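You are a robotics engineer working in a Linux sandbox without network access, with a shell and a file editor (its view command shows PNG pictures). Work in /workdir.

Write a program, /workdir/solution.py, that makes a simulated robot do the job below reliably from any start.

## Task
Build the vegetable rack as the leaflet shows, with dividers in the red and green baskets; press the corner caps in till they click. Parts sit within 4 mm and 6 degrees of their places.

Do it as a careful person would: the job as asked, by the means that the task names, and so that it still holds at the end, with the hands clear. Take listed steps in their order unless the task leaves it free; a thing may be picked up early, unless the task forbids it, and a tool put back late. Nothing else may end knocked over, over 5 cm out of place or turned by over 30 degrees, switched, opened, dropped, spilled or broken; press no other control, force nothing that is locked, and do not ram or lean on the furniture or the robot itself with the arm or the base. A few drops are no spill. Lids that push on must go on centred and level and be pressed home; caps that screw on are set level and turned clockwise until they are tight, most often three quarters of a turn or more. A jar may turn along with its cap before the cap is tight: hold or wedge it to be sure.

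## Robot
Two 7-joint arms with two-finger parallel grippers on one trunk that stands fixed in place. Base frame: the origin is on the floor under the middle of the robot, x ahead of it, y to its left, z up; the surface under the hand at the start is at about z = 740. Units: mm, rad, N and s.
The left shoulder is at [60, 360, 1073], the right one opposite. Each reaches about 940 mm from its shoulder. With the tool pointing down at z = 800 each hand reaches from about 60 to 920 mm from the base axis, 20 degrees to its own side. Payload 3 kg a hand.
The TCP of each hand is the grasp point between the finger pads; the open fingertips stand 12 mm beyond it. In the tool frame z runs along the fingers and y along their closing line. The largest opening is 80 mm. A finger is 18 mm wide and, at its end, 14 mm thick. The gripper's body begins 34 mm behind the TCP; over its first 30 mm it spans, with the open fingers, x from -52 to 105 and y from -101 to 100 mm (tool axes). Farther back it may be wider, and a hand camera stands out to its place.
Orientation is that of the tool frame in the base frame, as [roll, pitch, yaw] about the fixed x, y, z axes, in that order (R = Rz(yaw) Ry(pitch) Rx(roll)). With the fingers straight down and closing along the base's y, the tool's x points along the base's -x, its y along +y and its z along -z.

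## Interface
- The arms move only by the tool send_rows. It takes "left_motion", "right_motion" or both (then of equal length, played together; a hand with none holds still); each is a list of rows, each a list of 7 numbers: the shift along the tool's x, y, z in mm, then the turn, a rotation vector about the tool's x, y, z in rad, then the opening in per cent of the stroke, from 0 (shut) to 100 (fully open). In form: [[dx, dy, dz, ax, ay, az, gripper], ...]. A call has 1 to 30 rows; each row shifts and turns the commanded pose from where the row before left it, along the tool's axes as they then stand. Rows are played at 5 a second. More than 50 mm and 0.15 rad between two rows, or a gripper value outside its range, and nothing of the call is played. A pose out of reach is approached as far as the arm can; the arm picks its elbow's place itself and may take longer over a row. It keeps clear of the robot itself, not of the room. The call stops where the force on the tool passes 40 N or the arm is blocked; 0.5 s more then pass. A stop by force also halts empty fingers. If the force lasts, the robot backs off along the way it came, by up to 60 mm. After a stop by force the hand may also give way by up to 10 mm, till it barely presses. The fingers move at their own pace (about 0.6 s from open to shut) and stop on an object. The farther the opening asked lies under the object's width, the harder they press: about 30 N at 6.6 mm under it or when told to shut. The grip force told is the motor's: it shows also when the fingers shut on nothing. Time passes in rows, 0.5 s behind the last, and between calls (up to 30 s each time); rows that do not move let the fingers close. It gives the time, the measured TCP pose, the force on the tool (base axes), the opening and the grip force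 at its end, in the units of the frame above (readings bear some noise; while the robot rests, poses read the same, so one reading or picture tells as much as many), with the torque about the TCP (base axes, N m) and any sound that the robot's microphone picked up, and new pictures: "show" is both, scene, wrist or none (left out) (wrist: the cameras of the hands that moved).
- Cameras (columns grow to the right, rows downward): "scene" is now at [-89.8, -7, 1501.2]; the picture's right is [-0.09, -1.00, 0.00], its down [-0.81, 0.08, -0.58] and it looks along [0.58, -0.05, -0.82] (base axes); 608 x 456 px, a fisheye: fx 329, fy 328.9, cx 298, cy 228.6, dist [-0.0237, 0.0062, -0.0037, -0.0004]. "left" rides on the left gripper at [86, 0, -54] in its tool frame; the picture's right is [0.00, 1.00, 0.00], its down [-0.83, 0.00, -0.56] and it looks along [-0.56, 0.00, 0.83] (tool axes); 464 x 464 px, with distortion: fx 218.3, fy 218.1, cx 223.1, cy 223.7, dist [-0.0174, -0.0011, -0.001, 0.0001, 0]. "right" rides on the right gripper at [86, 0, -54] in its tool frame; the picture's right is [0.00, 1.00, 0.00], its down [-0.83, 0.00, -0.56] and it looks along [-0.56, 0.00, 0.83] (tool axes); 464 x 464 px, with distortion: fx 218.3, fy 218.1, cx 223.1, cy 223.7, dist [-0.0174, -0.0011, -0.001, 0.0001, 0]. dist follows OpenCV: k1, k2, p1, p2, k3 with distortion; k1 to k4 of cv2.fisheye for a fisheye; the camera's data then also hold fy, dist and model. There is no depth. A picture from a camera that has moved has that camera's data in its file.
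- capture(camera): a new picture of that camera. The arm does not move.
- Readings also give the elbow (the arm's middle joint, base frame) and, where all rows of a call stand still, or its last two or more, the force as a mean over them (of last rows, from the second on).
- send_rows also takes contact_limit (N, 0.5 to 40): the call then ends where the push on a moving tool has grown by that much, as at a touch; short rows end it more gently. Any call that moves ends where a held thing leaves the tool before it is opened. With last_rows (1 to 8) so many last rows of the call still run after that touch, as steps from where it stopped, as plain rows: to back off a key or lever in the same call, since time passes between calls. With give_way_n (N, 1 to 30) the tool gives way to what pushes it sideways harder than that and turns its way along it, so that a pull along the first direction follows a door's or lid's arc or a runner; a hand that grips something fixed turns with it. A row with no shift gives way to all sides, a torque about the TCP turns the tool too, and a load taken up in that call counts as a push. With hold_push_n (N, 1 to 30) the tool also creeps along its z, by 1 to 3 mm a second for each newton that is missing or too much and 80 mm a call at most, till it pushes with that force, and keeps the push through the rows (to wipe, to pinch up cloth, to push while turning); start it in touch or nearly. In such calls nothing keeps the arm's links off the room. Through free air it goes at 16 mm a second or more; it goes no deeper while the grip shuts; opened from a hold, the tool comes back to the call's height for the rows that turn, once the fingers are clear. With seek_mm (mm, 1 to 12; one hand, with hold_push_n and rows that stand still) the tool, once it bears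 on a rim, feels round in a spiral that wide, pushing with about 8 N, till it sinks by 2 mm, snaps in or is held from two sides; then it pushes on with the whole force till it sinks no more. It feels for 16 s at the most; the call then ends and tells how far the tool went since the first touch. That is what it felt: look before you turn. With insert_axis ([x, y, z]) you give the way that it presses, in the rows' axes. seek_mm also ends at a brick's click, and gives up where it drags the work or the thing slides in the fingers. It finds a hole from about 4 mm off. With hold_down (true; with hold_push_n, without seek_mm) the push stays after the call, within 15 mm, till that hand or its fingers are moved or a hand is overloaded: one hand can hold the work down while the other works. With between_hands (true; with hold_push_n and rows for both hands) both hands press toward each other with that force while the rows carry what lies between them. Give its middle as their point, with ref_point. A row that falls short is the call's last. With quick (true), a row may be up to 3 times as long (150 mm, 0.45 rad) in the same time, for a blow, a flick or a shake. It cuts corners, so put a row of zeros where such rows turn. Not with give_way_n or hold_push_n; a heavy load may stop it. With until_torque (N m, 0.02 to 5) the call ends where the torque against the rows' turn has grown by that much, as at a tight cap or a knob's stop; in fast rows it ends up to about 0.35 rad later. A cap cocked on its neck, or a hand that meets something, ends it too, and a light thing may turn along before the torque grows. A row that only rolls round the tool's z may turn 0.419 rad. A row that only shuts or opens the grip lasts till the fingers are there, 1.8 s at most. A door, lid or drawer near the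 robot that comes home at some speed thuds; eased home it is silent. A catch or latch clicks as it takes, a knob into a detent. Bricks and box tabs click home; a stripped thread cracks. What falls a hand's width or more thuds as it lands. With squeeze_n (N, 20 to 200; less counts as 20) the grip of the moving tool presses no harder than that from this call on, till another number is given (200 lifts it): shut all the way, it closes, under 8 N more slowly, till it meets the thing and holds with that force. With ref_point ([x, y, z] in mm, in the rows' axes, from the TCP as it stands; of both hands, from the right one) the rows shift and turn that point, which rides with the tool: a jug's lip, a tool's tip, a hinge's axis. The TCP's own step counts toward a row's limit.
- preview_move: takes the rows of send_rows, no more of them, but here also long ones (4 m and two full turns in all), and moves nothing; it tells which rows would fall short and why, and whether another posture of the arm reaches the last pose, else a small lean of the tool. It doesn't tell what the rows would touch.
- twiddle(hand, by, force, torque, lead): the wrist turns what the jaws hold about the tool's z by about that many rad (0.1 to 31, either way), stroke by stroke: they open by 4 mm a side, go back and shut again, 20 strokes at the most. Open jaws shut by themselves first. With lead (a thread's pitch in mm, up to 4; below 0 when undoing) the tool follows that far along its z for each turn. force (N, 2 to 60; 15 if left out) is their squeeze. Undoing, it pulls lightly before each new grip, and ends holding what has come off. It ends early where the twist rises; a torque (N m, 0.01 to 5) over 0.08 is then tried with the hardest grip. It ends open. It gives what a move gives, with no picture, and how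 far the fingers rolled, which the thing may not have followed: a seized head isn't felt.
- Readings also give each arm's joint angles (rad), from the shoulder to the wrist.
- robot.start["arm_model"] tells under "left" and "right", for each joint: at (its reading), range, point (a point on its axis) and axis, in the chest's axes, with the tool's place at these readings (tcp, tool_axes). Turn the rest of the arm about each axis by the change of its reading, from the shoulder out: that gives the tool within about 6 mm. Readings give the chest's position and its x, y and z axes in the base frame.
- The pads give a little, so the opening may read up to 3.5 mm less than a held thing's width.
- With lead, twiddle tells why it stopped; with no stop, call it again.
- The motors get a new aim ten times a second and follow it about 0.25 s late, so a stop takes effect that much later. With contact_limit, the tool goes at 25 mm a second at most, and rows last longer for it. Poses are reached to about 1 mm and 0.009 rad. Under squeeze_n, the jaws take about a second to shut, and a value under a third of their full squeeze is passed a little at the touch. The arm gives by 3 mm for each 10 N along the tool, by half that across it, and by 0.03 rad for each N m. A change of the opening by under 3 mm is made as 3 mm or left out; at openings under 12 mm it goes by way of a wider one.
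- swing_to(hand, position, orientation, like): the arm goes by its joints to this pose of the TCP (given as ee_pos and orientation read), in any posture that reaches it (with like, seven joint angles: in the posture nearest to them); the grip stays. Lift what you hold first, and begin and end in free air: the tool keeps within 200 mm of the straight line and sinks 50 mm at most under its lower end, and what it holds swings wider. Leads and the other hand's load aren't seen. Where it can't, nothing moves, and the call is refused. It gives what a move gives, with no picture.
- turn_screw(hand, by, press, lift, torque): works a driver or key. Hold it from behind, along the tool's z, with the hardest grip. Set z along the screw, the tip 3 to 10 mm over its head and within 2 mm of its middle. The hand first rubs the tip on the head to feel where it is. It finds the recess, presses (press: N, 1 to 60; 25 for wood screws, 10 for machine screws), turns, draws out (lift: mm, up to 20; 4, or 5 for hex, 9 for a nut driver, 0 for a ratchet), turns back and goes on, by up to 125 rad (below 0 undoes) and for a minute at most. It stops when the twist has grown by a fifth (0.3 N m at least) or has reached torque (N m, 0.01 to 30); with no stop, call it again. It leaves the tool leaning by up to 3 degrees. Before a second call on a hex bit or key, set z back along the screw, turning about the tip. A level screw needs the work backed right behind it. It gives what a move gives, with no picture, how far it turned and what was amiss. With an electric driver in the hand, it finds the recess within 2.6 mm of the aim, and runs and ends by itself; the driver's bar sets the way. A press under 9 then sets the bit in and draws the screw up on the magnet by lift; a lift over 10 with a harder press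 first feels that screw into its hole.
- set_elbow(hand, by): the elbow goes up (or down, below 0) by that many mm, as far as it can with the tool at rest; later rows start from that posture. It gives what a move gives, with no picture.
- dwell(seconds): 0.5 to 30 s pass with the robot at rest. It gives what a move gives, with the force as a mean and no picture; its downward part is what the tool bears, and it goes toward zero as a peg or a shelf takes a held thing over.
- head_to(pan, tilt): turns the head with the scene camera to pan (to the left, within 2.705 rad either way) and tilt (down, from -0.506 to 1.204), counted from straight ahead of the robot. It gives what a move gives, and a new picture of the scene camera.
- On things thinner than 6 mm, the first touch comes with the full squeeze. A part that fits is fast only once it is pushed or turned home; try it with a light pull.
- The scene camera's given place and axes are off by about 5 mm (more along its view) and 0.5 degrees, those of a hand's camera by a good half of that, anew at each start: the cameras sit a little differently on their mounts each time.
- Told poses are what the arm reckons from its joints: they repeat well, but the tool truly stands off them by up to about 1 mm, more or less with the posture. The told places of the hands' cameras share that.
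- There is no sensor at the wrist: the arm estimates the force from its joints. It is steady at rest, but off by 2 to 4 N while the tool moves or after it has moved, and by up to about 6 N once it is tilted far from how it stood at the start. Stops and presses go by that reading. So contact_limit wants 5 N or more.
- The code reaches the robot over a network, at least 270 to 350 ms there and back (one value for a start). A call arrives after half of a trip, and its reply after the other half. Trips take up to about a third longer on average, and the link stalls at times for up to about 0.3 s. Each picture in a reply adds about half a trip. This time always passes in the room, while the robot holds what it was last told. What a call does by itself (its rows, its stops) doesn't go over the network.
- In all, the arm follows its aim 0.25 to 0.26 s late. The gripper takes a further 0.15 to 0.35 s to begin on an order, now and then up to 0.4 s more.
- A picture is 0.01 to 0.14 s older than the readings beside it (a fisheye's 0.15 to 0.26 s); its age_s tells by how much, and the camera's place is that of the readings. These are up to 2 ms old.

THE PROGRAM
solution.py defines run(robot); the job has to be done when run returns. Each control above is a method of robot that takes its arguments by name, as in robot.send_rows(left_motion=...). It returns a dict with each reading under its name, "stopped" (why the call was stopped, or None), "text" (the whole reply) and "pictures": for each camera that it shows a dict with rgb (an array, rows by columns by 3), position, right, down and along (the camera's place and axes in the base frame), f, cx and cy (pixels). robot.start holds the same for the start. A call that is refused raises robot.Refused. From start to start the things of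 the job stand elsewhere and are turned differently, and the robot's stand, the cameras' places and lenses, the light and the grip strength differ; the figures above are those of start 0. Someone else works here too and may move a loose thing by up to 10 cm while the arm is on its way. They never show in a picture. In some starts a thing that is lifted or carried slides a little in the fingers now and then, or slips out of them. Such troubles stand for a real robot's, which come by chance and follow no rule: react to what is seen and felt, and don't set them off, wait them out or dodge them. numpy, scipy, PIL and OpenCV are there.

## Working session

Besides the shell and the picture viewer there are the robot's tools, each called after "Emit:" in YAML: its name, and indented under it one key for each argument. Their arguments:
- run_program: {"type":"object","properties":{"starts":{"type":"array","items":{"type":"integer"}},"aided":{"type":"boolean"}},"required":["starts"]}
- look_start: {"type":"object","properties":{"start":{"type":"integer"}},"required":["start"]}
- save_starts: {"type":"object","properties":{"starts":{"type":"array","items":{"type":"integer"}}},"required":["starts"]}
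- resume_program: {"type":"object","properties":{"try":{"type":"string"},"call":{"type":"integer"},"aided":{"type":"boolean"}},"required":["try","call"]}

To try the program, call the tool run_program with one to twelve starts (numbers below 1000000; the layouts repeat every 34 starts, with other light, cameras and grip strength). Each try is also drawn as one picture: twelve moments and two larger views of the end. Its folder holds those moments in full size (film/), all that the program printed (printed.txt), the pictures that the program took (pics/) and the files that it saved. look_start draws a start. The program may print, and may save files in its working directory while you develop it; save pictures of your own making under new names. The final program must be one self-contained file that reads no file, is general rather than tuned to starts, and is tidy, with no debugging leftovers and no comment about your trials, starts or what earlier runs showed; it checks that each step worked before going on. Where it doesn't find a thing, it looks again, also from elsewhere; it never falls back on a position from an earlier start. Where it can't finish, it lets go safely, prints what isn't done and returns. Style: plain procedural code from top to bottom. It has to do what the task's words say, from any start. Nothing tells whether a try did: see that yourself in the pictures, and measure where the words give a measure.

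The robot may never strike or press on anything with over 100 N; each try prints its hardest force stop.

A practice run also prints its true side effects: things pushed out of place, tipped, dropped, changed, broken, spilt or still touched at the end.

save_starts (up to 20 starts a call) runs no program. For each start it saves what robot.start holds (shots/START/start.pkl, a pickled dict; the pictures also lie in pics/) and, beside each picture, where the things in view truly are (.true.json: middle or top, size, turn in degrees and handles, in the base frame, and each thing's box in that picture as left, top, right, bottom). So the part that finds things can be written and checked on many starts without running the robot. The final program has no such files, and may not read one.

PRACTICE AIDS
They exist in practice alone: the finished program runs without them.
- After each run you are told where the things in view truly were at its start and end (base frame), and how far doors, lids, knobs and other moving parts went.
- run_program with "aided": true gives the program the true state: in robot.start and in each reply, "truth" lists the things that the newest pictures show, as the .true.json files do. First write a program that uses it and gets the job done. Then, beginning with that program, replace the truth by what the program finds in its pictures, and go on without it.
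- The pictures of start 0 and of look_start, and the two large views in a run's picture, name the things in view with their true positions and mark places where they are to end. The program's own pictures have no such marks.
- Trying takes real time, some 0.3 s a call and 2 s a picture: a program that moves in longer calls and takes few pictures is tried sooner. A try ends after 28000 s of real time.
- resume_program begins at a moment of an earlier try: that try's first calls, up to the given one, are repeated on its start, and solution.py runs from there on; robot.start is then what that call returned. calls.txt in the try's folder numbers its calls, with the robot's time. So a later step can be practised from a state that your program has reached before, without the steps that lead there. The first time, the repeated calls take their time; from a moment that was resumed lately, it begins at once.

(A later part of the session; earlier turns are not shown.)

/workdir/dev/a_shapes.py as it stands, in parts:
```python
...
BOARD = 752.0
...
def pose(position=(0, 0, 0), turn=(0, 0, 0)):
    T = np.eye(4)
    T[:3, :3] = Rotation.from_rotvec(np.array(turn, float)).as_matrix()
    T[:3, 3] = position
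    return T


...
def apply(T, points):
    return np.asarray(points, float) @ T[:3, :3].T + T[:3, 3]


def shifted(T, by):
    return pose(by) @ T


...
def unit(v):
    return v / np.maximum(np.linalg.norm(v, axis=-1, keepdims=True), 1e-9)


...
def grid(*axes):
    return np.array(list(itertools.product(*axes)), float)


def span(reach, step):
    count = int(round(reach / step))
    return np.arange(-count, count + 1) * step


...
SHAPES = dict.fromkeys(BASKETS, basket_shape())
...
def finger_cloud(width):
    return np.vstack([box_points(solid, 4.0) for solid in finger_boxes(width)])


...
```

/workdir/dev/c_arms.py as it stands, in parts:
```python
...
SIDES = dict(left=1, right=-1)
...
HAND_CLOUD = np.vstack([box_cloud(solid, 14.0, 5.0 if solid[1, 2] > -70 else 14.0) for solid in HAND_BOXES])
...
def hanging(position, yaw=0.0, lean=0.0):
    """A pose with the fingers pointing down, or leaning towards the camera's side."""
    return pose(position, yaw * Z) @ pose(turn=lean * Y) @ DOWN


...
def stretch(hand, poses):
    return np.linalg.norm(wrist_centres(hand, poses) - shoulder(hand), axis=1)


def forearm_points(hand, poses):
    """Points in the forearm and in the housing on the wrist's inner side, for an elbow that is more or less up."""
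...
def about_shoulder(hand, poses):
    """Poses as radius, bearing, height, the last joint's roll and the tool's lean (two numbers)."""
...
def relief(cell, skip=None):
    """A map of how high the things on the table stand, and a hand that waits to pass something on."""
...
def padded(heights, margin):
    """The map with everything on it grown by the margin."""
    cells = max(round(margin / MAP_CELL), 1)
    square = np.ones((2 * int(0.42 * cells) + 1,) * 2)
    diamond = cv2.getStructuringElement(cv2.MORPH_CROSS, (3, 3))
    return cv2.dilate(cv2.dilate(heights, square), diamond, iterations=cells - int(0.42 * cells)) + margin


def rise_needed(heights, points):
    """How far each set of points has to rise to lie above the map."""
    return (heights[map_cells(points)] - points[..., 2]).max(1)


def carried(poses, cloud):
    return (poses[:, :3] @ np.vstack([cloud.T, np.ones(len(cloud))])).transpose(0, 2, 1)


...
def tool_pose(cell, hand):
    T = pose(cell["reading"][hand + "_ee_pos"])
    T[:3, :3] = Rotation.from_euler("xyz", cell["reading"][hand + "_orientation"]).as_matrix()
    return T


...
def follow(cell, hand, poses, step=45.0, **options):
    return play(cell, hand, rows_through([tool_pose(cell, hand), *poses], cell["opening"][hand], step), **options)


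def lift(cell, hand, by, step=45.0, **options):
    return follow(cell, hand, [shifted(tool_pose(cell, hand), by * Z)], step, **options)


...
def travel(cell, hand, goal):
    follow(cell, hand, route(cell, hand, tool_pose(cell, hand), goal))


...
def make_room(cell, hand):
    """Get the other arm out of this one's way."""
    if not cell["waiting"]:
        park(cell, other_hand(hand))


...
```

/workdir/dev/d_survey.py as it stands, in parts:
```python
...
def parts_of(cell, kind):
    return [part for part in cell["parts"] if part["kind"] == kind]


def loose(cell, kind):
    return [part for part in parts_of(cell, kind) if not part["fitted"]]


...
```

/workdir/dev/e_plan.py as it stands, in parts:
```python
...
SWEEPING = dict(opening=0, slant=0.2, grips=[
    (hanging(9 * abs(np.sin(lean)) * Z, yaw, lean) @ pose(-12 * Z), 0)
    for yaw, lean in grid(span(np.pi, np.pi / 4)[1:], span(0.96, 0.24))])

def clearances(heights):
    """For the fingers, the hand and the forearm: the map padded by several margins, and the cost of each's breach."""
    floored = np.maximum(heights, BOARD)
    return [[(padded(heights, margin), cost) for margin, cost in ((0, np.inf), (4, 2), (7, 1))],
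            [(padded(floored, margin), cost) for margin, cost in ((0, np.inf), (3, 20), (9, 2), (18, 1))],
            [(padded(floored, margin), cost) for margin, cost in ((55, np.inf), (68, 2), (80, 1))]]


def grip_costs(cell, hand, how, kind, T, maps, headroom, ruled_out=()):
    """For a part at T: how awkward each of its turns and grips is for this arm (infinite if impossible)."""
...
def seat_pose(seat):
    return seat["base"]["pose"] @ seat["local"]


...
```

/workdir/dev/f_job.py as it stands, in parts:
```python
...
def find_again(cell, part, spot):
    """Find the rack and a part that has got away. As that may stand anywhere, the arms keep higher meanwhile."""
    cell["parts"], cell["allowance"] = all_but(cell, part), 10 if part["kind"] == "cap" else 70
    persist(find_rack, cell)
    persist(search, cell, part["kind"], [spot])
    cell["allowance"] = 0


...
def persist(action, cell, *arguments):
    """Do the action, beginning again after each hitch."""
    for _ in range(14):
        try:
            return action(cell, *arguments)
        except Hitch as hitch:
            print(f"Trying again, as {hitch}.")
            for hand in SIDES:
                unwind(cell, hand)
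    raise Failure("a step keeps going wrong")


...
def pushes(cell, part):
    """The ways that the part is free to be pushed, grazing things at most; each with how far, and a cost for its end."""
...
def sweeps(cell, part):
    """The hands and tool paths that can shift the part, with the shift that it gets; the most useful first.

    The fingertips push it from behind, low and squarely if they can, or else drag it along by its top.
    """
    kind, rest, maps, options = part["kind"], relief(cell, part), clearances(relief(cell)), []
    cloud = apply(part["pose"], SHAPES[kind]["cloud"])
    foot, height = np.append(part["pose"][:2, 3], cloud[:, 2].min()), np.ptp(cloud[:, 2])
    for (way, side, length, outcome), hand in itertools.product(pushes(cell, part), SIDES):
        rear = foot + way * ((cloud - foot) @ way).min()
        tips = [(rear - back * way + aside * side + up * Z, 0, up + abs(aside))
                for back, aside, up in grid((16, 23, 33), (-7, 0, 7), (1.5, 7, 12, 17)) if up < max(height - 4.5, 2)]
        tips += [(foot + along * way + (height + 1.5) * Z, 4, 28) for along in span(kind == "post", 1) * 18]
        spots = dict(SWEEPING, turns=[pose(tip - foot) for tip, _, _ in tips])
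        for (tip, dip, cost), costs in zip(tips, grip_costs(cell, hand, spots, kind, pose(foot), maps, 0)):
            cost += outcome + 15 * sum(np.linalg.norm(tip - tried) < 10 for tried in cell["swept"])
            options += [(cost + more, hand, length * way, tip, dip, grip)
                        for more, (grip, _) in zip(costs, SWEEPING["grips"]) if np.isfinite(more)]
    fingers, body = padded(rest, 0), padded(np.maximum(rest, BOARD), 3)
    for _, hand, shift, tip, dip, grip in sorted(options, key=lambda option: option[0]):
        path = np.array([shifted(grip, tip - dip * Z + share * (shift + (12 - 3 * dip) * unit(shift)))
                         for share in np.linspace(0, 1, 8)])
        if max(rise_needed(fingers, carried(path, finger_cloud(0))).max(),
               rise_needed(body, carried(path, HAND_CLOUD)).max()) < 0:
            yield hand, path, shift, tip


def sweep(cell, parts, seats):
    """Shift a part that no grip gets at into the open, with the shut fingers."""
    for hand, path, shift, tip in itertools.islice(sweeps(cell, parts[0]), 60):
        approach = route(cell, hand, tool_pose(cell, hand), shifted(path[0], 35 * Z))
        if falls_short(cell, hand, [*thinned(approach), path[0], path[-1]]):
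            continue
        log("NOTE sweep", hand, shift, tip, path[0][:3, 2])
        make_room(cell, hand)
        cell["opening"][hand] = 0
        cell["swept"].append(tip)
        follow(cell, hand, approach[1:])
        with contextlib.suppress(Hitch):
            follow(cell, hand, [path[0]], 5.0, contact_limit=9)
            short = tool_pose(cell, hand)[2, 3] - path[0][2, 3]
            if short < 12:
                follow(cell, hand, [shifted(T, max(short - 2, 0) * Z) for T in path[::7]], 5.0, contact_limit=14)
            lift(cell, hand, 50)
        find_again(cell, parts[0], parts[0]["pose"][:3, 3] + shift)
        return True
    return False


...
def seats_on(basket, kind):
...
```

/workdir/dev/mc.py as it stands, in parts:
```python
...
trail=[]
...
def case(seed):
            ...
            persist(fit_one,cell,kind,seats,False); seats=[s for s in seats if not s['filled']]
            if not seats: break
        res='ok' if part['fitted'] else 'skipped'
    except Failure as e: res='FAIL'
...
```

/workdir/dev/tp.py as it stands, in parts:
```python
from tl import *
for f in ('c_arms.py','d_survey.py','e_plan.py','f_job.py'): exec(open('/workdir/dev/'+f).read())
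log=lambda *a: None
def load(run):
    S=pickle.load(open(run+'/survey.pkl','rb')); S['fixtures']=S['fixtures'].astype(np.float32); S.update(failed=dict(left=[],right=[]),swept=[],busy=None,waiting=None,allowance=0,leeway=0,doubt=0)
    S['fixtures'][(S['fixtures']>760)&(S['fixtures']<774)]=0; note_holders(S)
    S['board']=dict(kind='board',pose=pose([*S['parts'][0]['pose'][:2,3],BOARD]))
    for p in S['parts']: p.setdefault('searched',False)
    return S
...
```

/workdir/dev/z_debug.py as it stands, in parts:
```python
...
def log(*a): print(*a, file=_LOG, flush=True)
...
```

```bash
cd /workdir/dev && python3 - <<'E'
def sub(f,a,b):
    s=open(f).read(); assert s.count(a)==1,(f,a,s.count(a)); open(f,'w').write(s.replace(a,b))
sub('f_job.py','''        tips = [(rear - back * way + aside * side + up * Z, 0, up + abs(aside))
                for back, aside, up in grid((16, 23, 33), (-7, 0, 7), (1.5, 7, 12, 17)) if up < max(height - 4.5, 2)]
        tips += [(foot + along * way + (height + 1.5) * Z, 4, 28) for along in span(kind == "post", 1) * 18]
        spots = dict(SWEEPING, turns=[pose(tip - foot) for tip, _, _ in tips])
        for (tip, dip, cost), costs in zip(tips, grip_costs(cell, hand, spots, kind, pose(foot), maps, 0)):
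            cost += outcome + 15 * sum(np.linalg.norm(tip - tried) < 10 for tried in cell["swept"])
            options += [(cost + more, hand, length * way, tip, dip, grip)
                        for more, (grip, _) in zip(costs, SWEEPING["grips"]) if np.isfinite(more)]
    fingers, body = padded(rest, 0), padded(np.maximum(rest, BOARD), 3)
    for _, hand, shift, tip, dip, grip in sorted(options, key=lambda option: option[0]):
        path = np.array([shifted(grip, tip - dip * Z + share * (shift + (12 - 3 * dip) * unit(shift)))
                         for share in np.linspace(0, 1, 8)])
        if max(rise_needed(fingers, carried(path, finger_cloud(0))).max(),
               rise_needed(body, carried(path, HAND_CLOUD)).max()) < 0:
            yield hand, path, shift, tip
''','''        strokes = [(rear - back * way + aside * side + up * Z, 0, length + back - 10, up + abs(aside))
                   for back, aside, up in grid((16, 23, 33), span(7, 7), (1.5, 7, 12, 17)) if up < max(height - 4.5, 2)]
        strokes += [(foot + along * way + (height + 1.5) * Z, 4, length, 28) for along in span(18 * (kind == "post"), 18)]
        spots = dict(SWEEPING, turns=[pose(tip - foot) for tip, *_ in strokes])
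        for (tip, dip, run, cost), costs in zip(strokes, grip_costs(cell, hand, spots, kind, pose(foot), maps, 0)):
            cost += outcome + 15 * sum(np.linalg.norm(tip - tried) < 10 for tried in cell["swept"])
            options += [(cost + more, hand, shifted(grip, tip - dip * Z), run * way, length * way, tip)
                        for more, (grip, _) in zip(costs, SWEEPING["grips"]) if np.isfinite(more)]
    fingers, body = padded(rest, 0), padded(np.maximum(rest, BOARD), 3)
    for _, hand, start, stroke, shift, tip in sorted(options, key=lambda option: option[0]):
        path = np.array([shifted(start, share * stroke) for share in np.linspace(0, 1, 8)])
        if max(rise_needed(fingers, carried(path, finger_cloud(0))).max(),
               rise_needed(body, carried(path, HAND_CLOUD)).max()) < 0:
            yield hand, path, shift, tip
''')
E
(TRAP=1 timeout 500 python3 mc.py post $(seq 1 80) > /tmp/mcp1.txt 2>&1 &) ; TRAP=1 timeout 500 python3 mc.py cap $(seq 1 100) > /tmp/mcc1.txt 2>&1; sleep 3; wc -l /tmp/mcp1.txt /tmp/mcc1.txt; grep -E "sweep|FAIL|skip|Error" /tmp/mcp1.txt; echo; grep -E "sweep|FAIL|skip|Error" /tmp/mcc1.txt
```

```text
  57 /tmp/mcp1.txt
  37 /tmp/mcc1.txt
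  94 total
3 ok L27 step 1 0 [-129.   98.] 168 opseat7 opseat6 sweep20@24 opseat6 odstand8 pseat39 14s
7 ok L32 step 3 2 [-149.    7.] 0 sweep30@2 opseat6 sweep100@24 pseat26 47s
11 skipped L4 step 1 3 [-171.  125.] 0 opseat7 2s
16 ok L18 step 3 3 [-116. -134.] 138 sweep100@24 pseat27 14s
17 ok L25 step 3 0 [ -79. -142.] -90 sweep30@24 opseat7 pseat57 15s
20 ok L30 step 1 1 [-124.  -94.] 0 opseat6 opseat5 sweep100@24 pseat24 13s
22 skipped L26 step 1 2 [-84. 153.] 24 opseat6 sweep20@17 sweep60@17 sweep100@24 opseat6 22s
23 ok L1 step 3 1 [ -65. -126.] 0 sweep70@24 pseat29 12s
25 skipped L17 step 1 3 [-203.   53.] 174 sweep80@2 opseat7 11s
26 ok L29 step 1 2 [ -84. -134.] 84 opseat6 sweep20@12 pseat36 11s
28 ok L22 step 3 0 [-119. -128.] 174 opseat7 opseat9 sweep100@17 pseat32 20s
29 ok L31 step 1 2 [-15. 268.] 168 opseat6 sweep100@24 pseat29 10s
31 ok L18 step 3 1 [-207. -115.] 36 opseat9 sweep20@24 pseat89 11s
32 skipped L29 step 1 3 [ -71. -161.] -90 opseat5 2s
36 skipped L13 step 1 1 [-146.  -44.] 0 opseat7 sweep20@17 opseat7 opseat5 18s
37 ok L5 step 3 2 [-95. 118.] 42 sweep100@24 pseat21 14s
39 ok L33 step 3 0 [-75. 120.] 42 sweep100@24 pseat21 13s
41 ok L22 step 3 3 [-91. 125.] 54 sweep100@24 pseat23 14s
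43 ok L17 step 3 1 [-119. -132.] 144 opseat9 sweep20@12 sweep20@12 sweep20@2 sweep40@24 sweep30@2 sweep40@24 sweep60@24 pseat33 85s
44 skipped L22 step 1 3 [-159.  120.] 0 opseat7 2s
48 skipped L4 step 1 1 [-117. -128.] 174 opseat7 opseat6 opseat6 6s
49 skipped L1 step 1 3 [-28. 133.] 18 opseat6 5s
53 skipped L25 step 1 2 [-139. -126.] 0 opseat7 opseat7 4s
54 ok L10 step 1 1 [-70. 127.] 60 opseat7 sweep40@24 pseat33 10s

9 ok L14 step 6 3 [-245.  213.] -90 sweep50@2 cseat10 15s
12 ok L20 step 6 1 [-81. 121.] -23 cseat29 sweep100@18 sweep100@2 cseat26 28s
15 ok L31 step 6 2 [-209. -126.] 0 sweep50@2 cseat27 14s
16 ok L18 step 6 2 [-108.  148.] -113 sweep100@12 cseat26 14s
17 ok L25 step 6 3 [-108.   95.] 180 sweep80@28 cseat30 10s
21 ok L10 step 6 3 [-244.  361.] 180 sweep100@2 cseat32 11s
24 ok L13 step 6 1 [ 74. 163.] 68 sweep100@12 cseat21 14s
25 ok L17 step 6 0 [  75. -174.] 112 sweep100@2 cseat23 16s
27 FAIL L0 step 6 2 [-84. -27.] -68 ocseat8 54s
29 FAIL L31 step 6 0 [ 60. 128.] 45 ocseat6 ocseat5 ocseat8 86s
31 ok L18 step 6 3 [-206.  -93.] -135 sweep100@28 cseat23 10s
32 FAIL L29 step 6 0 [-80.  34.] 135 ocseat5 ocseat4 ocseat5 79s
33 ok L29 step 6 1 [-122.   98.] -23 sweep70@26 cseat29 11s
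34 ok L2 step 6 0 [  75. -173.] 90 sweep100@2 cseat22 16s
36 ok L13 step 6 0 [-87. 113.] 0 sweep100@28 sweep30@7 cseat28 24s
37 ok L5 step 6 2 [ -52. -128.] -68 sweep70@8 sweep100@18 cseat19 23s
```

```bash
cd /workdir/dev && cat > t90.py <<'E'
import sys; sys.argv=['x',sys.argv[1]]+sys.argv[2:]
from mc import *
import tp
def fine(step,reach=1.2):
    SWEEPING['grips']=[(hanging(9*abs(np.sin(lean))*Z,yaw,lean)@pose(-12*Z),0) for yaw,lean in grid(span(np.pi,np.pi/4)[1:],span(reach,step))]
for seed in map(int,sys.argv[2:]):
    run,cell,part,seats,step,n=case(seed); T=part['pose']; rack=parts_of(cell,'red')[0]['pose'][:3,3]
    print(seed,rack.round(),(T[:3,3]-rack).round(),T[:3,2],[(w[:2].round(1),l) for w,s,l,c in pushes(cell,part)])
    cloud=apply(T,SHAPES[kind]['cloud']); tip=np.array([*T[:2,3],cloud[:,2].max()+1.5]); maps=clearances(relief(cell)); R=[]
    for hand in SIDES:
      for dx,dy in grid((-7,0,7),(-7,0,7)):
        YL=grid(span(np.pi,np.pi/8)[1:],span(1.5,.06))
        poses=np.array([shifted(hanging(9*abs(np.sin(l))*Z,y,l)@pose(-12*Z),tip+[dx,dy,0]) for y,l in YL])
        _,b,_,roll,*lean=about_shoulder(hand,poses).T; st=abs(stretch(hand,poses)-468)
        V=np.column_stack([st-248,(abs(roll+.8)-2.7)*100,rise_needed(maps[0][0][0],carried(poses,finger_cloud(0))),rise_needed(maps[1][0][0],carried(poses,HAND_CLOUD)),rise_needed(maps[1][1][0],carried(poses,HAND_CLOUD)),rise_needed(maps[2][0][0],forearm_points(hand,poses))])
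        R+=[(v.max(),hand,dx,dy,yl,v) for v,yl in zip(V,YL)]
    R.sort(key=lambda r:r[0]); print(sum(r[0]<0 for r in R))
    for r in R[:6]: print('  ',r[1:5],r[5].round())
E
TRAP=1 python3 t90.py cap 27 29 32
```

```text
27 [520. -80. 810.] [-84. -27. -47.] [ 0.34 -0.81  0.47] [(array([0., 1.]), np.int64(100)), (array([-0.3,  1. ]), np.int64(40)), (array([-0.5,  0.9]), np.int64(30)), (array([-0.5, -0.9]), np.int64(30)), (array([-0.3, -1. ]), np.int64(30)), (array([-0., -1.]), np.int64(100))]
20
   ('left', np.float64(-7.0), np.float64(-7.0), array([ 0.  , -0.54])) [-248.  -98.   -8.   -8.   -5. -119.]
   ('left', np.float64(-7.0), np.float64(0.0), array([ 0.  , -0.54])) [-243.  -99.   -8.   -8.   -5. -120.]
   ('left', np.float64(-7.0), np.float64(7.0), array([ 0.  , -0.54])) [-237. -100.   -8.   -8.   -5. -121.]
   ('right', np.float64(-7.0), np.float64(-7.0), array([ 0.  , -0.54])) [ -83. -130.   -8.   -8.   -5. -163.]
   ('right', np.float64(-7.0), np.float64(0.0), array([ 0.  , -0.54])) [ -87. -129.   -8.   -8.   -5. -163.]
   ('right', np.float64(-7.0), np.float64(7.0), array([ 0.  , -0.54])) [ -91. -128.   -8.   -8.   -5. -158.]
29 [520.  71. 810.] [ 60. 128. -45.] [0.71 0.71 0.  ] [(array([1., 0.]), np.int64(100)), (array([1. , 0.3]), np.int64(90)), (array([0.9, 0.5]), np.int64(100)), (array([0.7, 0.7]), np.int64(100)), (array([0.5, 0.9]), np.int64(100)), (array([0.3, 1. ]), np.int64(100)), (array([0., 1.]), np.int64(100)), (array([-0.3,  1. ]), np.int64(100)), (array([-0.5,  0.9]), np.int64(100)), (array([-0.7,  0.7]), np.int64(100)), (array([-0.9,  0.5]), np.int64(100)), (array([-1. ,  0.3]), np.int64(100)), (array([-1.,  0.]), np.int64(100)), (array([ 1. , -0.3]), np.int64(100))]
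23
   ('left', np.float64(-7.0), np.float64(7.0), array([-1.57, -0.66])) [-220. -221.   -4.  -12.   -9. -175.]
   ('left', np.float64(-7.0), np.float64(7.0), array([1.57, 0.96])) [-231.   -5.   -4.  -22.  -19. -159.]
   ('left', np.float64(0.0), np.float64(7.0), array([-1.57, -0.66])) [-227. -220.   -4.  -12.   -9. -175.]
   ('left', np.float64(0.0), np.float64(7.0), array([1.57, 0.96])) [-238.   -6.   -4.  -17.   -6. -158.]
   ('left', np.float64(-7.0), np.float64(7.0), array([-1.57, -0.72])) [-221. -221.   -4.   -6.   -3. -174.]
   ('left', np.float64(0.0), np.float64(7.0), array([-1.57, -0.72])) [-228. -220.   -4.   -6.   -3. -173.]
32 [620. -79. 810.] [-80.  34. -47.] [-0.62  0.62  0.47] [(array([0., 1.]), np.int64(100)), (array([-0.3,  1. ]), np.int64(30)), (array([-0.5,  0.9]), np.int64(20)), (array([-0.7,  0.7]), np.int64(20)), (array([-0.9,  0.5]), np.int64(40)), (array([-1. ,  0.3]), np.int64(70)), (array([-0.3, -1. ]), np.int64(40)), (array([-0., -1.]), np.int64(100))]
6
   ('left', np.float64(-7.0), np.float64(-7.0), array([3.14, 0.96])) [-246. -109.   -3.   -4.   -1. -110.]
   ('left', np.float64(-7.0), np.float64(0.0), array([3.14, 0.96])) [-241. -108.   -3.   -4.   -1. -111.]
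   ('left', np.float64(-7.0), np.float64(7.0), array([3.14, 0.96])) [-236. -107.   -3.   -4.   -1. -112.]
   ('right', np.float64(-7.0), np.float64(-7.0), array([3.14, 0.96])) [-180.  -94.   -3.   -4.   -1. -118.]
   ('right', np.float64(-7.0), np.float64(0.0), array([3.14, 0.96])) [-184.  -95.   -3.   -4.   -1. -117.]
   ('right', np.float64(-7.0), np.float64(7.0), array([3.14, 0.96])) [-188.  -97.   -3.   -4.   -1. -117.]
```

```bash
cd /workdir/dev && cat > y_tmp.py <<'E'


_sweeps = sweeps
def sweeps(cell, part):
    for o in _sweeps(cell, part):
        if o[3][2] > apply(part["pose"], SHAPES[part["kind"]]["cloud"])[:, 2].max(): yield o
def run(robot):
    S, seats = _pickle.load(open(f"/workdir/dev/s443.pkl", "rb"))
    cell = S; cell.update(robot=robot, reading=robot.start, clicks=0, swept=[], opening=dict.fromkeys(SIDES, 80))
    for _ in range(5):
        part = [p for p in loose(cell, "post") if p["searched"]][0]
        log("NOTE post", part["pose"][:3, 3], part["pose"][:3, 2])
        log("NOTE", sweep(cell, [part], seats))
    for hand in SIDES: persist(park, cell, hand)
E
./mk.sh a_shapes.py b_vision.py c_arms.py d_survey.py e_plan.py f_job.py y_tmp.py z_debug.py
```

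```text
built
```

Emit:
resume_program:
  try: "052_start443"
  call: 107

```text
start 443: the program ran to its end; ended at 388 s after 28 calls; force stops 1, the hardest at 40 N; side effects: none; picture: runs/055_start443/film.png
truly, at the start (base frame, mm): yellow rack basket middle [620.0, 295.0, 777.0], turned -90.0 degrees; green rack basket middle [691.0, -297.0, 777.0], turned -145.0 degrees; rack post middle [485.0, 170.0, 800.0], turned -90.0 degrees; rack post middle [485.0, 235.0, 800.0], turned -90.0 degrees; rack post middle [415.0, 170.0, 800.0], turned -90.0 degrees; rack post middle [415.0, 235.0, 800.0], turned -90.0 degrees; rack post middle [485.0, -130.0, 800.0], turned -90.0 degrees; rack post middle [485.0, -195.0, 800.0], turned -90.0 degrees; rack post middle [415.0, -130.0, 800.0], turned -90.0 degrees; rack post middle [415.0, -195.0, 800.0], turned -90.0 degrees; basket divider middle [450.0, 95.0, 780.0], turned -90.0 degrees; basket divider middle [450.0, 45.0, 780.0], turned -90.0 degrees; basket divider middle [450.0, -5.0, 780.0], turned -90.0 degrees; basket divider middle [450.0, -55.0, 780.0], turned -90.0 degrees; corner cap middle [352.0, 235.0, 753.0], turned 114.0 degrees; corner cap middle [485.0, 374.0, 765.0], turned 70.0 degrees
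truly, at the end (base frame, mm): yellow rack basket middle [620.0, 295.0, 777.0], turned -90.0 degrees; green rack basket middle [691.0, -297.0, 777.0], turned -146.0 degrees; rack post middle [541.0, 80.0, 763.0], turned 180.0 degrees; rack post middle [485.0, 235.0, 800.0], turned -90.0 degrees; rack post middle [415.0, 170.0, 800.0], turned -90.0 degrees; rack post middle [415.0, 235.0, 800.0], turned -90.0 degrees; rack post middle [485.0, -130.0, 800.0], turned -90.0 degrees; rack post middle [485.0, -195.0, 800.0], turned -90.0 degrees; rack post middle [415.0, -130.0, 800.0], turned -90.0 degrees; rack post middle [415.0, -195.0, 800.0], turned -90.0 degrees; basket divider middle [450.0, 95.0, 780.0], turned -90.0 degrees; basket divider middle [620.0, 56.0, 792.0], turned -90.0 degrees; basket divider middle [620.0, -17.0, 792.0], turned -90.0 degrees; basket divider middle [450.0, -55.0, 780.0], turned -90.0 degrees; corner cap middle [352.0, 235.0, 753.0], turned 114.0 degrees; corner cap middle [485.0, 374.0, 765.0], turned 70.0 degrees
```

```bash
cd /workdir/runs; grep -E "NOTE (post|sweep|found|False)| (9|14) t " 055_start443/log.txt | sed 's/ q \[[^]]*\]//' | cut -c1-200
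```

```text
NOTE post [537.97  80.06 762.99] [ 0.01  1.   -0.  ]
NOTE sweep left [  -0. -100.    0.] [537.97  80.06 775.49] [ 0.24 -0.   -0.97]
5 l 8 9 t 309.1 [535.1, 80.3, 786.5] [-3.141, -0.239, 0.007] F [0.1, -3.3, 4.6] w 0.0
6 l 21 14 t 310.5 [536.3, 77.9, 786.6] [-3.142, -0.239, -0.003] F [-0.1, -2.0, 0.5] w 1.3 stops so far: 1, the hardest at 40 N stopped in row 4 (left hand): the force on the tool passed its limit at 4
NOTE found post 0.87 [541.24  79.64 762.88] -0.0 
NOTE post [541.24  79.64 762.88] [ 0.01  1.   -0.  ]
NOTE False
NOTE post [541.24  79.64 762.88] [ 0.01  1.   -0.  ]
NOTE False
NOTE post [541.24  79.64 762.88] [ 0.01  1.   -0.  ]
NOTE False
NOTE post [541.24  79.64 762.88] [ 0.01  1.   -0.  ]
NOTE False
```

```bash
cd /workdir/runs; sed -n 1,12p 055_start443/log.txt | cut -c1-520; cat 055_start443/calls.txt | sed -n 106,116p; ls 055_start443 055_start443/film; grep -B1 -A4 "NOTE sweep" 054_start442/log.txt | grep -E "NOTE sweep| (9|14) t " | sed 's/ q \[[^]]*\]//' | cut -c1-190
```

```text
NOTE post [537.97  80.06 762.99] [ 0.01  1.   -0.  ]
NOTE sweep left [  -0. -100.    0.] [537.97  80.06 775.49] [ 0.24 -0.   -0.97]
4 l 29  t 306.6 [534.8, 79.5, 821.0] [-3.14, -0.24, -0.005] F [0.3, -0.1, 2.1] w 0.0 q [-0.13  0.52  0.6   2.25 -1.07  0.43 -1.79]
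5 l 8 9 t 309.1 [535.1, 80.3, 786.5] [-3.141, -0.239, 0.007] F [0.1, -3.3, 4.6] w 0.0 q [-0.07  0.6   0.52  2.21 -1.18  0.4  -1.69]
6 l 21 14 t 310.5 [536.3, 77.9, 786.6] [-3.142, -0.239, -0.003] F [-0.1, -2.0, 0.5] w 1.3 q [-0.07  0.6   0.53  2.2  -1.17  0.4  -1.7 ] stops so far: 1, the hardest at 40 N stopped in row 4 (left hand): the force on the tool passed its limit at 40 N (the readings are from after the stop); the commanded pose is now the measured one
7 l 17  t 314.8 [618.8, 63.1, 949.6] [-3.14, -0.002, 1.595] F [-0.2, -2.5, 1.1] w 80.0 q [-0.06  0.46  0.6   1.86 -0.32  0.93 -0.85] stops so far: 1, the hardest at 40 N
8 capture left taken
9 l 8  t 317.8 [582.9, 41.5, 949.7] [3.14, 0.003, 2.596] F [-1.8, -1.0, 0.1] w 80.0 q [ 0.11  0.36  0.46  1.96 -0.21  0.87  0.14] stops so far: 1, the hardest at 40 N
10 capture left taken
11 l 8  t 320.7 [579.9, -1.8, 949.9] [3.14, 0.0, -2.693] F [-0.2, -0.2, -0.4] w 80.0 q [ 0.32  0.41  0.31  1.86 -0.15  0.9   1.16] stops so far: 1, the hardest at 40 N
12 capture left taken
NOTE rack 0.82 [-0.13  0.95  0.04] 
106 296.9 s send_rows
107 297.2 s capture
108 299.3 s preview_move
109 299.7 s preview_move
110 300.0 s preview_move
111 306.6 s send_rows
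112 309.1 s send_rows
113 310.5 s send_rows
114 314.8 s send_rows
115 315.1 s capture
116 317.8 s send_rows
055_start443:
calls.txt
film
film.png
log.txt
pics
printed.txt
rec.pkl
solution.py

055_start443/film:
00_297s.png
01_297s.png
02_315s.png
03_315s.png
04_335s.png
05_335s.png
06_358s.png
07_358s.png
08_388s.png
09_388s.png
10_388s.png
11_388s.png
NOTE sweep left [-60.62  35.     0.  ] [404.92  12.83 780.05] [ 0.46  0.   -0.89]
3 l 8 9 t 987.6 [400.8, 12.5, 793.0] [-3.142, 0.482, -3.14] F [-0.1, 1.0, 0.6] w 0.0 stopped in row 8 (left hand): the force on the tool changed by as much as was asked; the commanded pose n
4 l 15 14 t 991.4 [339.1, 47.9, 791.3] [-3.142, 0.482, -3.14] F [-0.8, 0.2, -1.1] w 0.0
NOTE sweep left [-60.62  35.     0.  ] [399.09  13.61 777.7 ] [ 0.46  0.   -0.89]
29 l 8 9 t 1079.0 [393.5, 13.1, 791.5] [3.14, 0.476, 3.141] F [-0.2, 0.7, 2.4] w 0.0 stopped in row 8 (left hand): the force on the tool changed by as much as was asked; the commanded pose n
30 l 15 14 t 1082.8 [333.5, 48.8, 789.6] [-3.141, 0.485, -3.141] F [0.9, 0.2, -0.4] w 0.0
NOTE sweep left [-57.96 -15.53   0.  ] [421.    39.63 764.07] [ 0.46  0.   -0.89]
60 l 7 9 t 1170.2 [415.6, 39.8, 778.9] [-3.138, 0.48, -3.14] F [0.1, 0.7, 0.7] w 0.0
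61 l 16 14 t 1174.3 [346.2, 21.8, 778.8] [3.14, 0.48, 3.14] F [0.2, 0.8, 0.4] w 0.0
NOTE sweep right [ 0. 30.  0.] [ 554.65  -99.33 1010.71] [ 0.  0. -1.]
138 r 8 9 t 1416.4 [555.6, -98.9, 1022.6] [-3.138, 0.005, -1.574] F [-0.7, -0.1, 2.1] w 0.0 stopped in row 8 (right hand): the force on the tool changed by as much as was asked; the commande
139 r 7 14 t 1418.8 [553.3, -69.4, 1019.7] [3.135, -0.003, -1.566] F [-0.7, 0.1, 0.8] w 0.0
NOTE sweep right [19.32 -5.18  0.  ] [503.36 -82.36 991.23] [ 0.  0. -1.]
161 r 7 9 t 1491.8 [504.2, -82.7, 1003.4] [3.142, 0.004, -1.569] F [-0.3, 0.6, 0.9] w 0.0
162 r 8 14 t 1494.1 [533.5, -90.9, 1003.4] [3.14, -0.003, -1.569] F [-1.2, 1.2, 0.6] w 0.0
NOTE sweep right [ 0. 30.  0.] [ 556.36 -100.17 1012.74] [ 0.  0. -1.]
184 r 7 9 t 1563.0 [556.8, -100.5, 1022.2] [-3.135, -0.003, -1.573] F [-0.7, 1.2, 5.3] w 0.0
185 r 7 14 t 1565.2 [556.2, -70.6, 1020.7] [-3.142, 0.005, -1.571] F [-0.5, 1.0, 3.8] w 0.0
NOTE sweep right [-17.32 -10.     0.  ] [ 557.26  -90.88 1011.68] [ 0.  0. -1.]
207 r 8 9 t 1637.6 [558.0, -90.7, 1022.4] [-3.138, -0.002, -1.566] F [-1.2, -0.7, 7.0] w 0.0
208 r 5 14 t 1639.4 [540.8, -101.6, 1021.5] [-3.138, 0.002, -1.574] F [1.6, -0.6, 6.7] w 0.0
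NOTE sweep right [-15.    25.98   0.  ] [ 559.32  -96.74 1009.9 ] [ 0.  0. -1.]
230 r 8 9 t 1709.8 [560.0, -96.9, 1020.8] [-3.135, -0.002, -1.576] F [-1.0, -0.7, 6.1] w 0.0
231 r 7 14 t 1712.0 [545.5, -70.4, 1021.7] [-3.136, 0.0, -1.567] F [1.3, 0.6, 10.2] w 0.0
NOTE sweep right [19.32  5.18  0.  ] [511.63 -90.86 991.96] [ 0.  0. -1.]
305 r 8 9 t 1958.9 [512.2, -91.1, 1003.5] [-3.142, 0.005, -1.569] F [-0.2, 0.0, 0.9] w 0.0
306 r 8 14 t 1961.3 [541.8, -82.8, 1003.8] [-3.142, 0.005, -1.569] F [-1.7, 1.2, -0.5] w 0.0
NOTE sweep right [-90.   0.   0.] [ 571.59  -84.49 1012.46] [ 0.  0. -1.]
374 r 8 9 t 2201.4 [571.7, -84.2, 1022.5] [3.14, 0.002, -3.14] F [-0.5, -0.5, 3.6] w 0.0
375 r 19 14 t 2206.0 [482.0, -84.9, 1018.9] [3.14, 0.002, -3.14] F [0.3, 0.9, 0.2] w 0.0
```

```bash
cd /workdir/dev && cat > y_tmp.py <<'E'


def run(robot):
    S, seats = _pickle.load(open(f"/workdir/dev/s443.pkl", "rb"))
    cell = S; cell.update(robot=robot, reading=robot.start, clicks=0, swept=[], opening=dict.fromkeys(SIDES, 80))
    hand = "left"
    for mode, lean, way in (("pos", 0, -Y), ("hold", 0, -Y), ("pos", 0.24, Y), ("hold", 0.24, Y)):
        part = [p for p in loose(cell, "post") if p["searched"]][0]
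        log("NOTE post", mode, lean, part["pose"][:3, 3], part["pose"][:3, 2])
        tip = part["pose"][:3, 3] + [-2, 0, 11]
        T = shifted(hanging(9 * abs(np.sin(lean)) * Z, np.pi, lean) @ pose(-12 * Z), tip)
        log("NOTE axis", T[:3, 2])
        make_room(cell, hand); cell["opening"][hand] = 0
        travel(cell, hand, shifted(T, 30 * Z))
        with contextlib.suppress(Hitch):
            follow(cell, hand, [shifted(T, -6 * Z)], 3.0, contact_limit=8)
            here = tool_pose(cell, hand)
            if mode == "pos":
                for k in range(0, 6):
                    follow(cell, hand, [shifted(here, -1.5 * Z + 5 * k * way)], 2.0, contact_limit=12)
            else:
                follow(cell, hand, [shifted(here, 30 * way)], 3.0, hold_push_n=5)
        lift(cell, hand, 50)
        find_again(cell, part, part["pose"][:3, 3])
    for hand in SIDES: persist(park, cell, hand)
E
./mk.sh a_shapes.py b_vision.py c_arms.py d_survey.py e_plan.py f_job.py y_tmp.py z_debug.py
```

```text
built
```

Emit:
resume_program:
  try: "052_start443"
  call: 107

```text
start 443: the program ran to its end; ended at 484 s after 75 calls; force stops 1, the hardest at 40 N; side effects: none; picture: runs/056_start443/film.png
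truly, at the start (base frame, mm): yellow rack basket middle [620.0, 295.0, 777.0], turned -90.0 degrees; green rack basket middle [691.0, -297.0, 777.0], turned -145.0 degrees; rack post middle [485.0, 170.0, 800.0], turned -90.0 degrees; rack post middle [485.0, 235.0, 800.0], turned -90.0 degrees; rack post middle [415.0, 170.0, 800.0], turned -90.0 degrees; rack post middle [415.0, 235.0, 800.0], turned -90.0 degrees; rack post middle [485.0, -130.0, 800.0], turned -90.0 degrees; rack post middle [485.0, -195.0, 800.0], turned -90.0 degrees; rack post middle [415.0, -130.0, 800.0], turned -90.0 degrees; rack post middle [415.0, -195.0, 800.0], turned -90.0 degrees; basket divider middle [450.0, 95.0, 780.0], turned -90.0 degrees; basket divider middle [450.0, 45.0, 780.0], turned -90.0 degrees; basket divider middle [450.0, -5.0, 780.0], turned -90.0 degrees; basket divider middle [450.0, -55.0, 780.0], turned -90.0 degrees; corner cap middle [352.0, 235.0, 753.0], turned 114.0 degrees; corner cap middle [485.0, 374.0, 765.0], turned 70.0 degrees
truly, at the end (base frame, mm): yellow rack basket middle [620.0, 295.0, 777.0], turned -90.0 degrees; green rack basket middle [691.0, -297.0, 777.0], turned -146.0 degrees; rack post middle [539.0, 88.0, 763.0], turned 180.0 degrees; rack post middle [485.0, 235.0, 800.0], turned -90.0 degrees; rack post middle [415.0, 170.0, 800.0], turned -90.0 degrees; rack post middle [415.0, 235.0, 800.0], turned -90.0 degrees; rack post middle [485.0, -130.0, 800.0], turned -90.0 degrees; rack post middle [485.0, -195.0, 800.0], turned -90.0 degrees; rack post middle [415.0, -130.0, 800.0], turned -90.0 degrees; rack post middle [415.0, -195.0, 800.0], turned -90.0 degrees; basket divider middle [450.0, 95.0, 780.0], turned -90.0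 degrees; basket divider middle [620.0, 56.0, 792.0], turned -90.0 degrees; basket divider middle [620.0, -17.0, 792.0], turned -90.0 degrees; basket divider middle [450.0, -55.0, 780.0], turned -90.0 degrees; corner cap middle [352.0, 235.0, 753.0], turned 114.0 degrees; corner cap middle [485.0, 374.0, 765.0], turned 70.0 degrees
```

```bash
cd /workdir/runs; grep -E "NOTE (post|sweep|found|False|axis)|^[0-9]+ l .* w [0-9]\.[0-9] " 056_start443/log.txt | sed 's/ q \[[^]]*\]//' | cut -c1-200
```

```text
NOTE post pos 0 [537.97  80.06 762.99] [ 0.01  1.   -0.  ]
NOTE axis [-0.  0. -1.]
1 l 29  t 304.0 [535.7, 79.4, 816.9] [3.14, 0.002, 0.0] F [-0.8, -1.3, 0.1] w 0.0
2 l 13 8 t 307.5 [536.0, 80.6, 786.1] [3.14, 0.0, 0.0] F [-0.9, -1.3, 0.8] w 0.0 stopped in row 13 (left hand): the force on the tool changed by as much as was asked; the commanded pose now lies on th
3 l 1 12 t 308.5 [536.1, 80.6, 786.1] [3.14, 0.0, 0.0] F [-1.4, -0.8, 3.5] w 0.0
4 l 3 12 t 310.0 [536.7, 77.5, 786.2] [-3.141, -0.001, 0.002] F [-2.2, 3.8, 8.1] w 0.0
5 l 4 12 t 311.8 [537.2, 71.7, 786.3] [3.14, 0.0, 0.0] F [-1.6, 0.1, 1.2] w 0.0 stopped in row 4 (left hand): the force on the tool changed by as much as was asked; the commanded pose now lies on the 
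6 l 4 12 t 313.4 [536.4, 66.9, 786.2] [-3.141, -0.001, 0.002] F [1.7, 0.7, 6.4] w 0.0
7 l 4 12 t 315.0 [536.4, 60.9, 786.2] [3.141, -0.002, 0.003] F [0.2, 4.2, 10.9] w 0.0
8 l 3 12 t 316.4 [536.6, 56.1, 786.1] [3.141, -0.003, 0.003] F [-1.0, 7.5, 13.9] w 0.0
9 l 2  t 317.7 [535.4, 54.2, 831.4] [3.14, -0.002, 0.0] F [-2.2, -0.7, 0.2] w 0.0
NOTE found post 0.89 [537.15  55.77 762.96] -0.0 
NOTE post hold 0 [537.15  55.77 762.96] [ 0.  1. -0.]
NOTE axis [-0.  0. -1.]
22 l 29  t 353.8 [535.1, 55.6, 816.0] [-3.14, 0.0, 0.002] F [-0.1, -0.9, 0.8] w 0.0
23 l 13 8 t 357.3 [535.1, 55.8, 786.3] [-3.138, 0.002, 0.0] F [0.0, -2.1, 1.4] w 0.0 stopped in row 13 (left hand): the force on the tool changed by as much as was asked; the commanded pose now lies o
24 l 10  t 359.2 [535.7, 45.2, 786.1] [-3.138, 0.003, 0.002] F [-1.4, -1.5, 1.2] w 0.0 stops so far: 1, the hardest at 40 N stopped in row 6 (left hand): the force on the tool passed its limit at 40 N
25 l 2  t 360.4 [535.4, 45.6, 836.5] [-3.14, 0.001, 0.004] F [-0.2, -2.1, -0.7] w 0.0 stops so far: 1, the hardest at 40 N
NOTE found post 0.89 [537.55  48.42 762.89] 0.0 
NOTE post pos 0.24 [537.55  48.42 762.89] [0. 1. 0.]
NOTE axis [ 0.24 -0.   -0.97]
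38 l 28  t 394.4 [533.2, 48.9, 817.6] [3.138, -0.242, -0.004] F [-2.3, -1.8, 0.2] w 0.0 stops so far: 1, the hardest at 40 N
39 l 12 8 t 397.7 [532.6, 48.5, 785.9] [3.138, -0.242, -0.002] F [-1.7, -0.5, 2.3] w 0.0 stops so far: 1, the hardest at 40 N stopped in row 12 (left hand): the force on the tool changed by as much as
40 l 1 12 t 398.7 [532.6, 48.5, 785.9] [3.138, -0.242, -0.002] F [-2.4, 0.1, 6.6] w 0.0 stops so far: 1, the hardest at 40 N
41 l 3 12 t 400.2 [532.6, 51.6, 785.8] [3.135, -0.244, -0.004] F [-1.1, -3.2, 6.3] w 0.0 stops so far: 1, the hardest at 40 N
42 l 4 12 t 401.8 [532.8, 56.9, 785.9] [3.138, -0.241, 0.0] F [-1.4, -7.9, 10.8] w 0.0 stops so far: 1, the hardest at 40 N
43 l 4 12 t 403.4 [532.6, 62.8, 785.7] [3.138, -0.243, -0.002] F [0.2, -9.9, 11.2] w 0.0 stops so far: 1, the hardest at 40 N
44 l 3 12 t 404.9 [532.3, 67.8, 785.7] [3.138, -0.244, -0.004] F [-0.2, -11.7, 14.7] w 0.0 stops so far: 1, the hardest at 40 N
45 l 3 12 t 406.3 [532.4, 72.2, 785.7] [3.136, -0.244, -0.005] F [-0.4, -10.9, 17.0] w 0.0 stops so far: 1, the hardest at 40 N
46 l 2  t 407.5 [532.5, 78.3, 828.5] [-3.14, -0.237, 0.002] F [-0.7, -1.8, 0.4] w 0.0 stops so far: 1, the hardest at 40 N
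NOTE found post 0.88 [537.73  71.71 763.2 ] -0.0 
NOTE post hold 0.24 [537.73  71.71 763.2 ] [ 0.  1. -0.]
NOTE axis [ 0.24 -0.   -0.97]
59 l 29  t 441.4 [532.7, 70.9, 817.6] [3.14, -0.241, 0.0] F [-1.3, -1.1, 1.7] w 0.0 stops so far: 1, the hardest at 40 N
60 l 12 8 t 444.9 [533.8, 72.3, 786.0] [3.138, -0.241, 0.002] F [-2.0, -2.3, 1.0] w 0.0 stops so far: 1, the hardest at 40 N stopped in row 12 (left hand): the force on the tool changed by as much as 
61 l 10  t 447.7 [533.5, 101.6, 785.6] [3.136, -0.243, 0.0] F [-1.8, -5.5, 4.4] w 0.0 stops so far: 1, the hardest at 40 N
62 l 2  t 448.9 [533.4, 102.9, 834.3] [3.138, -0.241, 0.002] F [-0.9, -0.8, -0.5] w 0.0 stops so far: 1, the hardest at 40 N
NOTE found post 0.87 [539.05  87.45 762.96] -0.0 
```

```bash
cd /workdir/dev && python3 - <<'E'
def sub(f,a,b):
    s=open(f).read(); assert s.count(a)==1,(f,a,s.count(a)); open(f,'w').write(s.replace(a,b))
sub('f_job.py','''        strokes += [(foot + along * way + (height + 1.5) * Z, 4, length, 28) for along in span(18 * (kind == "post"), 18)]
''','''        strokes += [(foot + along * way + aside * side + (height + 1.5) * Z, 4, length, 35 + abs(aside))
                    for along, aside in grid(span(18 * (kind == "post"), 18), span(6, 6))]
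''')
sub('f_job.py','''            follow(cell, hand, [path[0]], 5.0, contact_limit=9)
            short = tool_pose(cell, hand)[2, 3] - path[0][2, 3]
            if short < 12:
                follow(cell, hand, [shifted(T, max(short - 2, 0) * Z) for T in path[::7]], 5.0, contact_limit=14)
            lift(cell, hand, 50)
''','''            stroke_along(cell, hand, path)
''')
sub('f_job.py','''def sweep(cell, parts, seats):''','''def stroke_along(cell, hand, path):
    """Come down on the path and creep along it, bearing lightly on what keeps the fingertips a little higher."""
    follow(cell, hand, [path[0]], 3.0, contact_limit=8)
    short, touches = tool_pose(cell, hand)[2, 3] - path[0][2, 3], 0
    for goal in path:
        if short < 12 and touches < 3:
            touches += follow(cell, hand, [shifted(goal, max(short - 1.2, 0) * Z)], 1.6, contact_limit=12)
    lift(cell, hand, 50)


def sweep(cell, parts, seats):''')
sub('f_job.py','for _ in range(14):','for _ in range(24):')
sub('e_plan.py','span(0.96, 0.24)','span(0.96, 0.16)')
sub('mc.py',"            if not seats: break\n","""            if not seats and not part['fitted'] and step==1:
                y=parts_of(cell,'yellow')[0]; y.update(pose=seat_pose(seats_on(cell['parts'][0],'yellow')[0]),fitted=True); seats=seats_on(y,'post'); step=3; trail.append('|')
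            cell['leeway']=0
            if not seats: break
""")
E
cat > y_tmp.py <<'E'


_sweeps = sweeps
def sweeps(cell, part):
    for o in _sweeps(cell, part):
        if o[3][2] > apply(part["pose"], SHAPES[part["kind"]]["cloud"])[:, 2].max(): yield o
def run(robot):
    S, seats = _pickle.load(open(f"/workdir/dev/s443.pkl", "rb"))
    cell = S; cell.update(robot=robot, reading=robot.start, clicks=0, swept=[], opening=dict.fromkeys(SIDES, 80))
    for _ in range(5):
        part = [p for p in loose(cell, "post") if p["searched"]][0]
        log("NOTE post", part["pose"][:3, 3], part["pose"][:3, 2])
        log("NOTE", sweep(cell, [part], seats))
    for hand in SIDES: persist(park, cell, hand)
E
./mk.sh a_shapes.py b_vision.py c_arms.py d_survey.py e_plan.py f_job.py y_tmp.py z_debug.py; (TRAP=1 timeout 560 python3 mc.py post 3 11 22 25 32 36 43 44 48 49 53 $(seq 58 100) > /tmp/mcp2.txt 2>&1 &)
```

```text
built
```

Emit:
resume_program:
  try: "052_start443"
  call: 107

```text
start 443: the program ran to its end; ended at 616 s after 164 calls; force stops 0; side effects: none; picture: runs/057_start443/film.png
truly, at the start (base frame, mm): yellow rack basket middle [620.0, 295.0, 777.0], turned -90.0 degrees; green rack basket middle [691.0, -297.0, 777.0], turned -145.0 degrees; rack post middle [485.0, 170.0, 800.0], turned -90.0 degrees; rack post middle [485.0, 235.0, 800.0], turned -90.0 degrees; rack post middle [415.0, 170.0, 800.0], turned -90.0 degrees; rack post middle [415.0, 235.0, 800.0], turned -90.0 degrees; rack post middle [485.0, -130.0, 800.0], turned -90.0 degrees; rack post middle [485.0, -195.0, 800.0], turned -90.0 degrees; rack post middle [415.0, -130.0, 800.0], turned -90.0 degrees; rack post middle [415.0, -195.0, 800.0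], turned -90.0 degrees; basket divider middle [450.0, 95.0, 780.0], turned -90.0 degrees; basket divider middle [450.0, 45.0, 780.0], turned -90.0 degrees; basket divider middle [450.0, -5.0, 780.0], turned -90.0 degrees; basket divider middle [450.0, -55.0, 780.0], turned -90.0 degrees; corner cap middle [352.0, 235.0, 753.0], turned 114.0 degrees; corner cap middle [485.0, 374.0, 765.0], turned 70.0 degrees
truly, at the end (base frame, mm): yellow rack basket middle [621.0, 296.0, 777.0], turned -89.0 degrees; green rack basket middle [691.0, -297.0, 777.0], turned -145.0 degrees; rack post middle [532.0, 153.0, 763.0], turned -1.0 degrees; rack post middle [485.0, 235.0, 800.0], turned -90.0 degrees; rack post middle [415.0, 170.0, 800.0], turned -90.0 degrees; rack post middle [415.0, 235.0, 800.0], turned -90.0 degrees; rack post middle [485.0, -130.0, 800.0], turned -90.0 degrees; rack post middle [485.0, -195.0, 800.0], turned -90.0 degrees; rack post middle [415.0, -130.0, 800.0], turned -90.0 degrees; rack post middle [415.0, -195.0, 800.0], turned -90.0 degrees; basket divider middle [450.0, 95.0, 780.0], turned -90.0 degrees; basket divider middle [622.0, 55.0, 792.0], turned -91.0 degrees; basket divider middle [622.0, -17.0, 792.0], turned -91.0 degrees; basket divider middle [450.0, -55.0, 780.0], turned -90.0 degrees; corner cap middle [352.0, 235.0, 753.0], turned 114.0 degrees; corner cap middle [485.0, 374.0, 765.0], turned 70.0 degrees
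```

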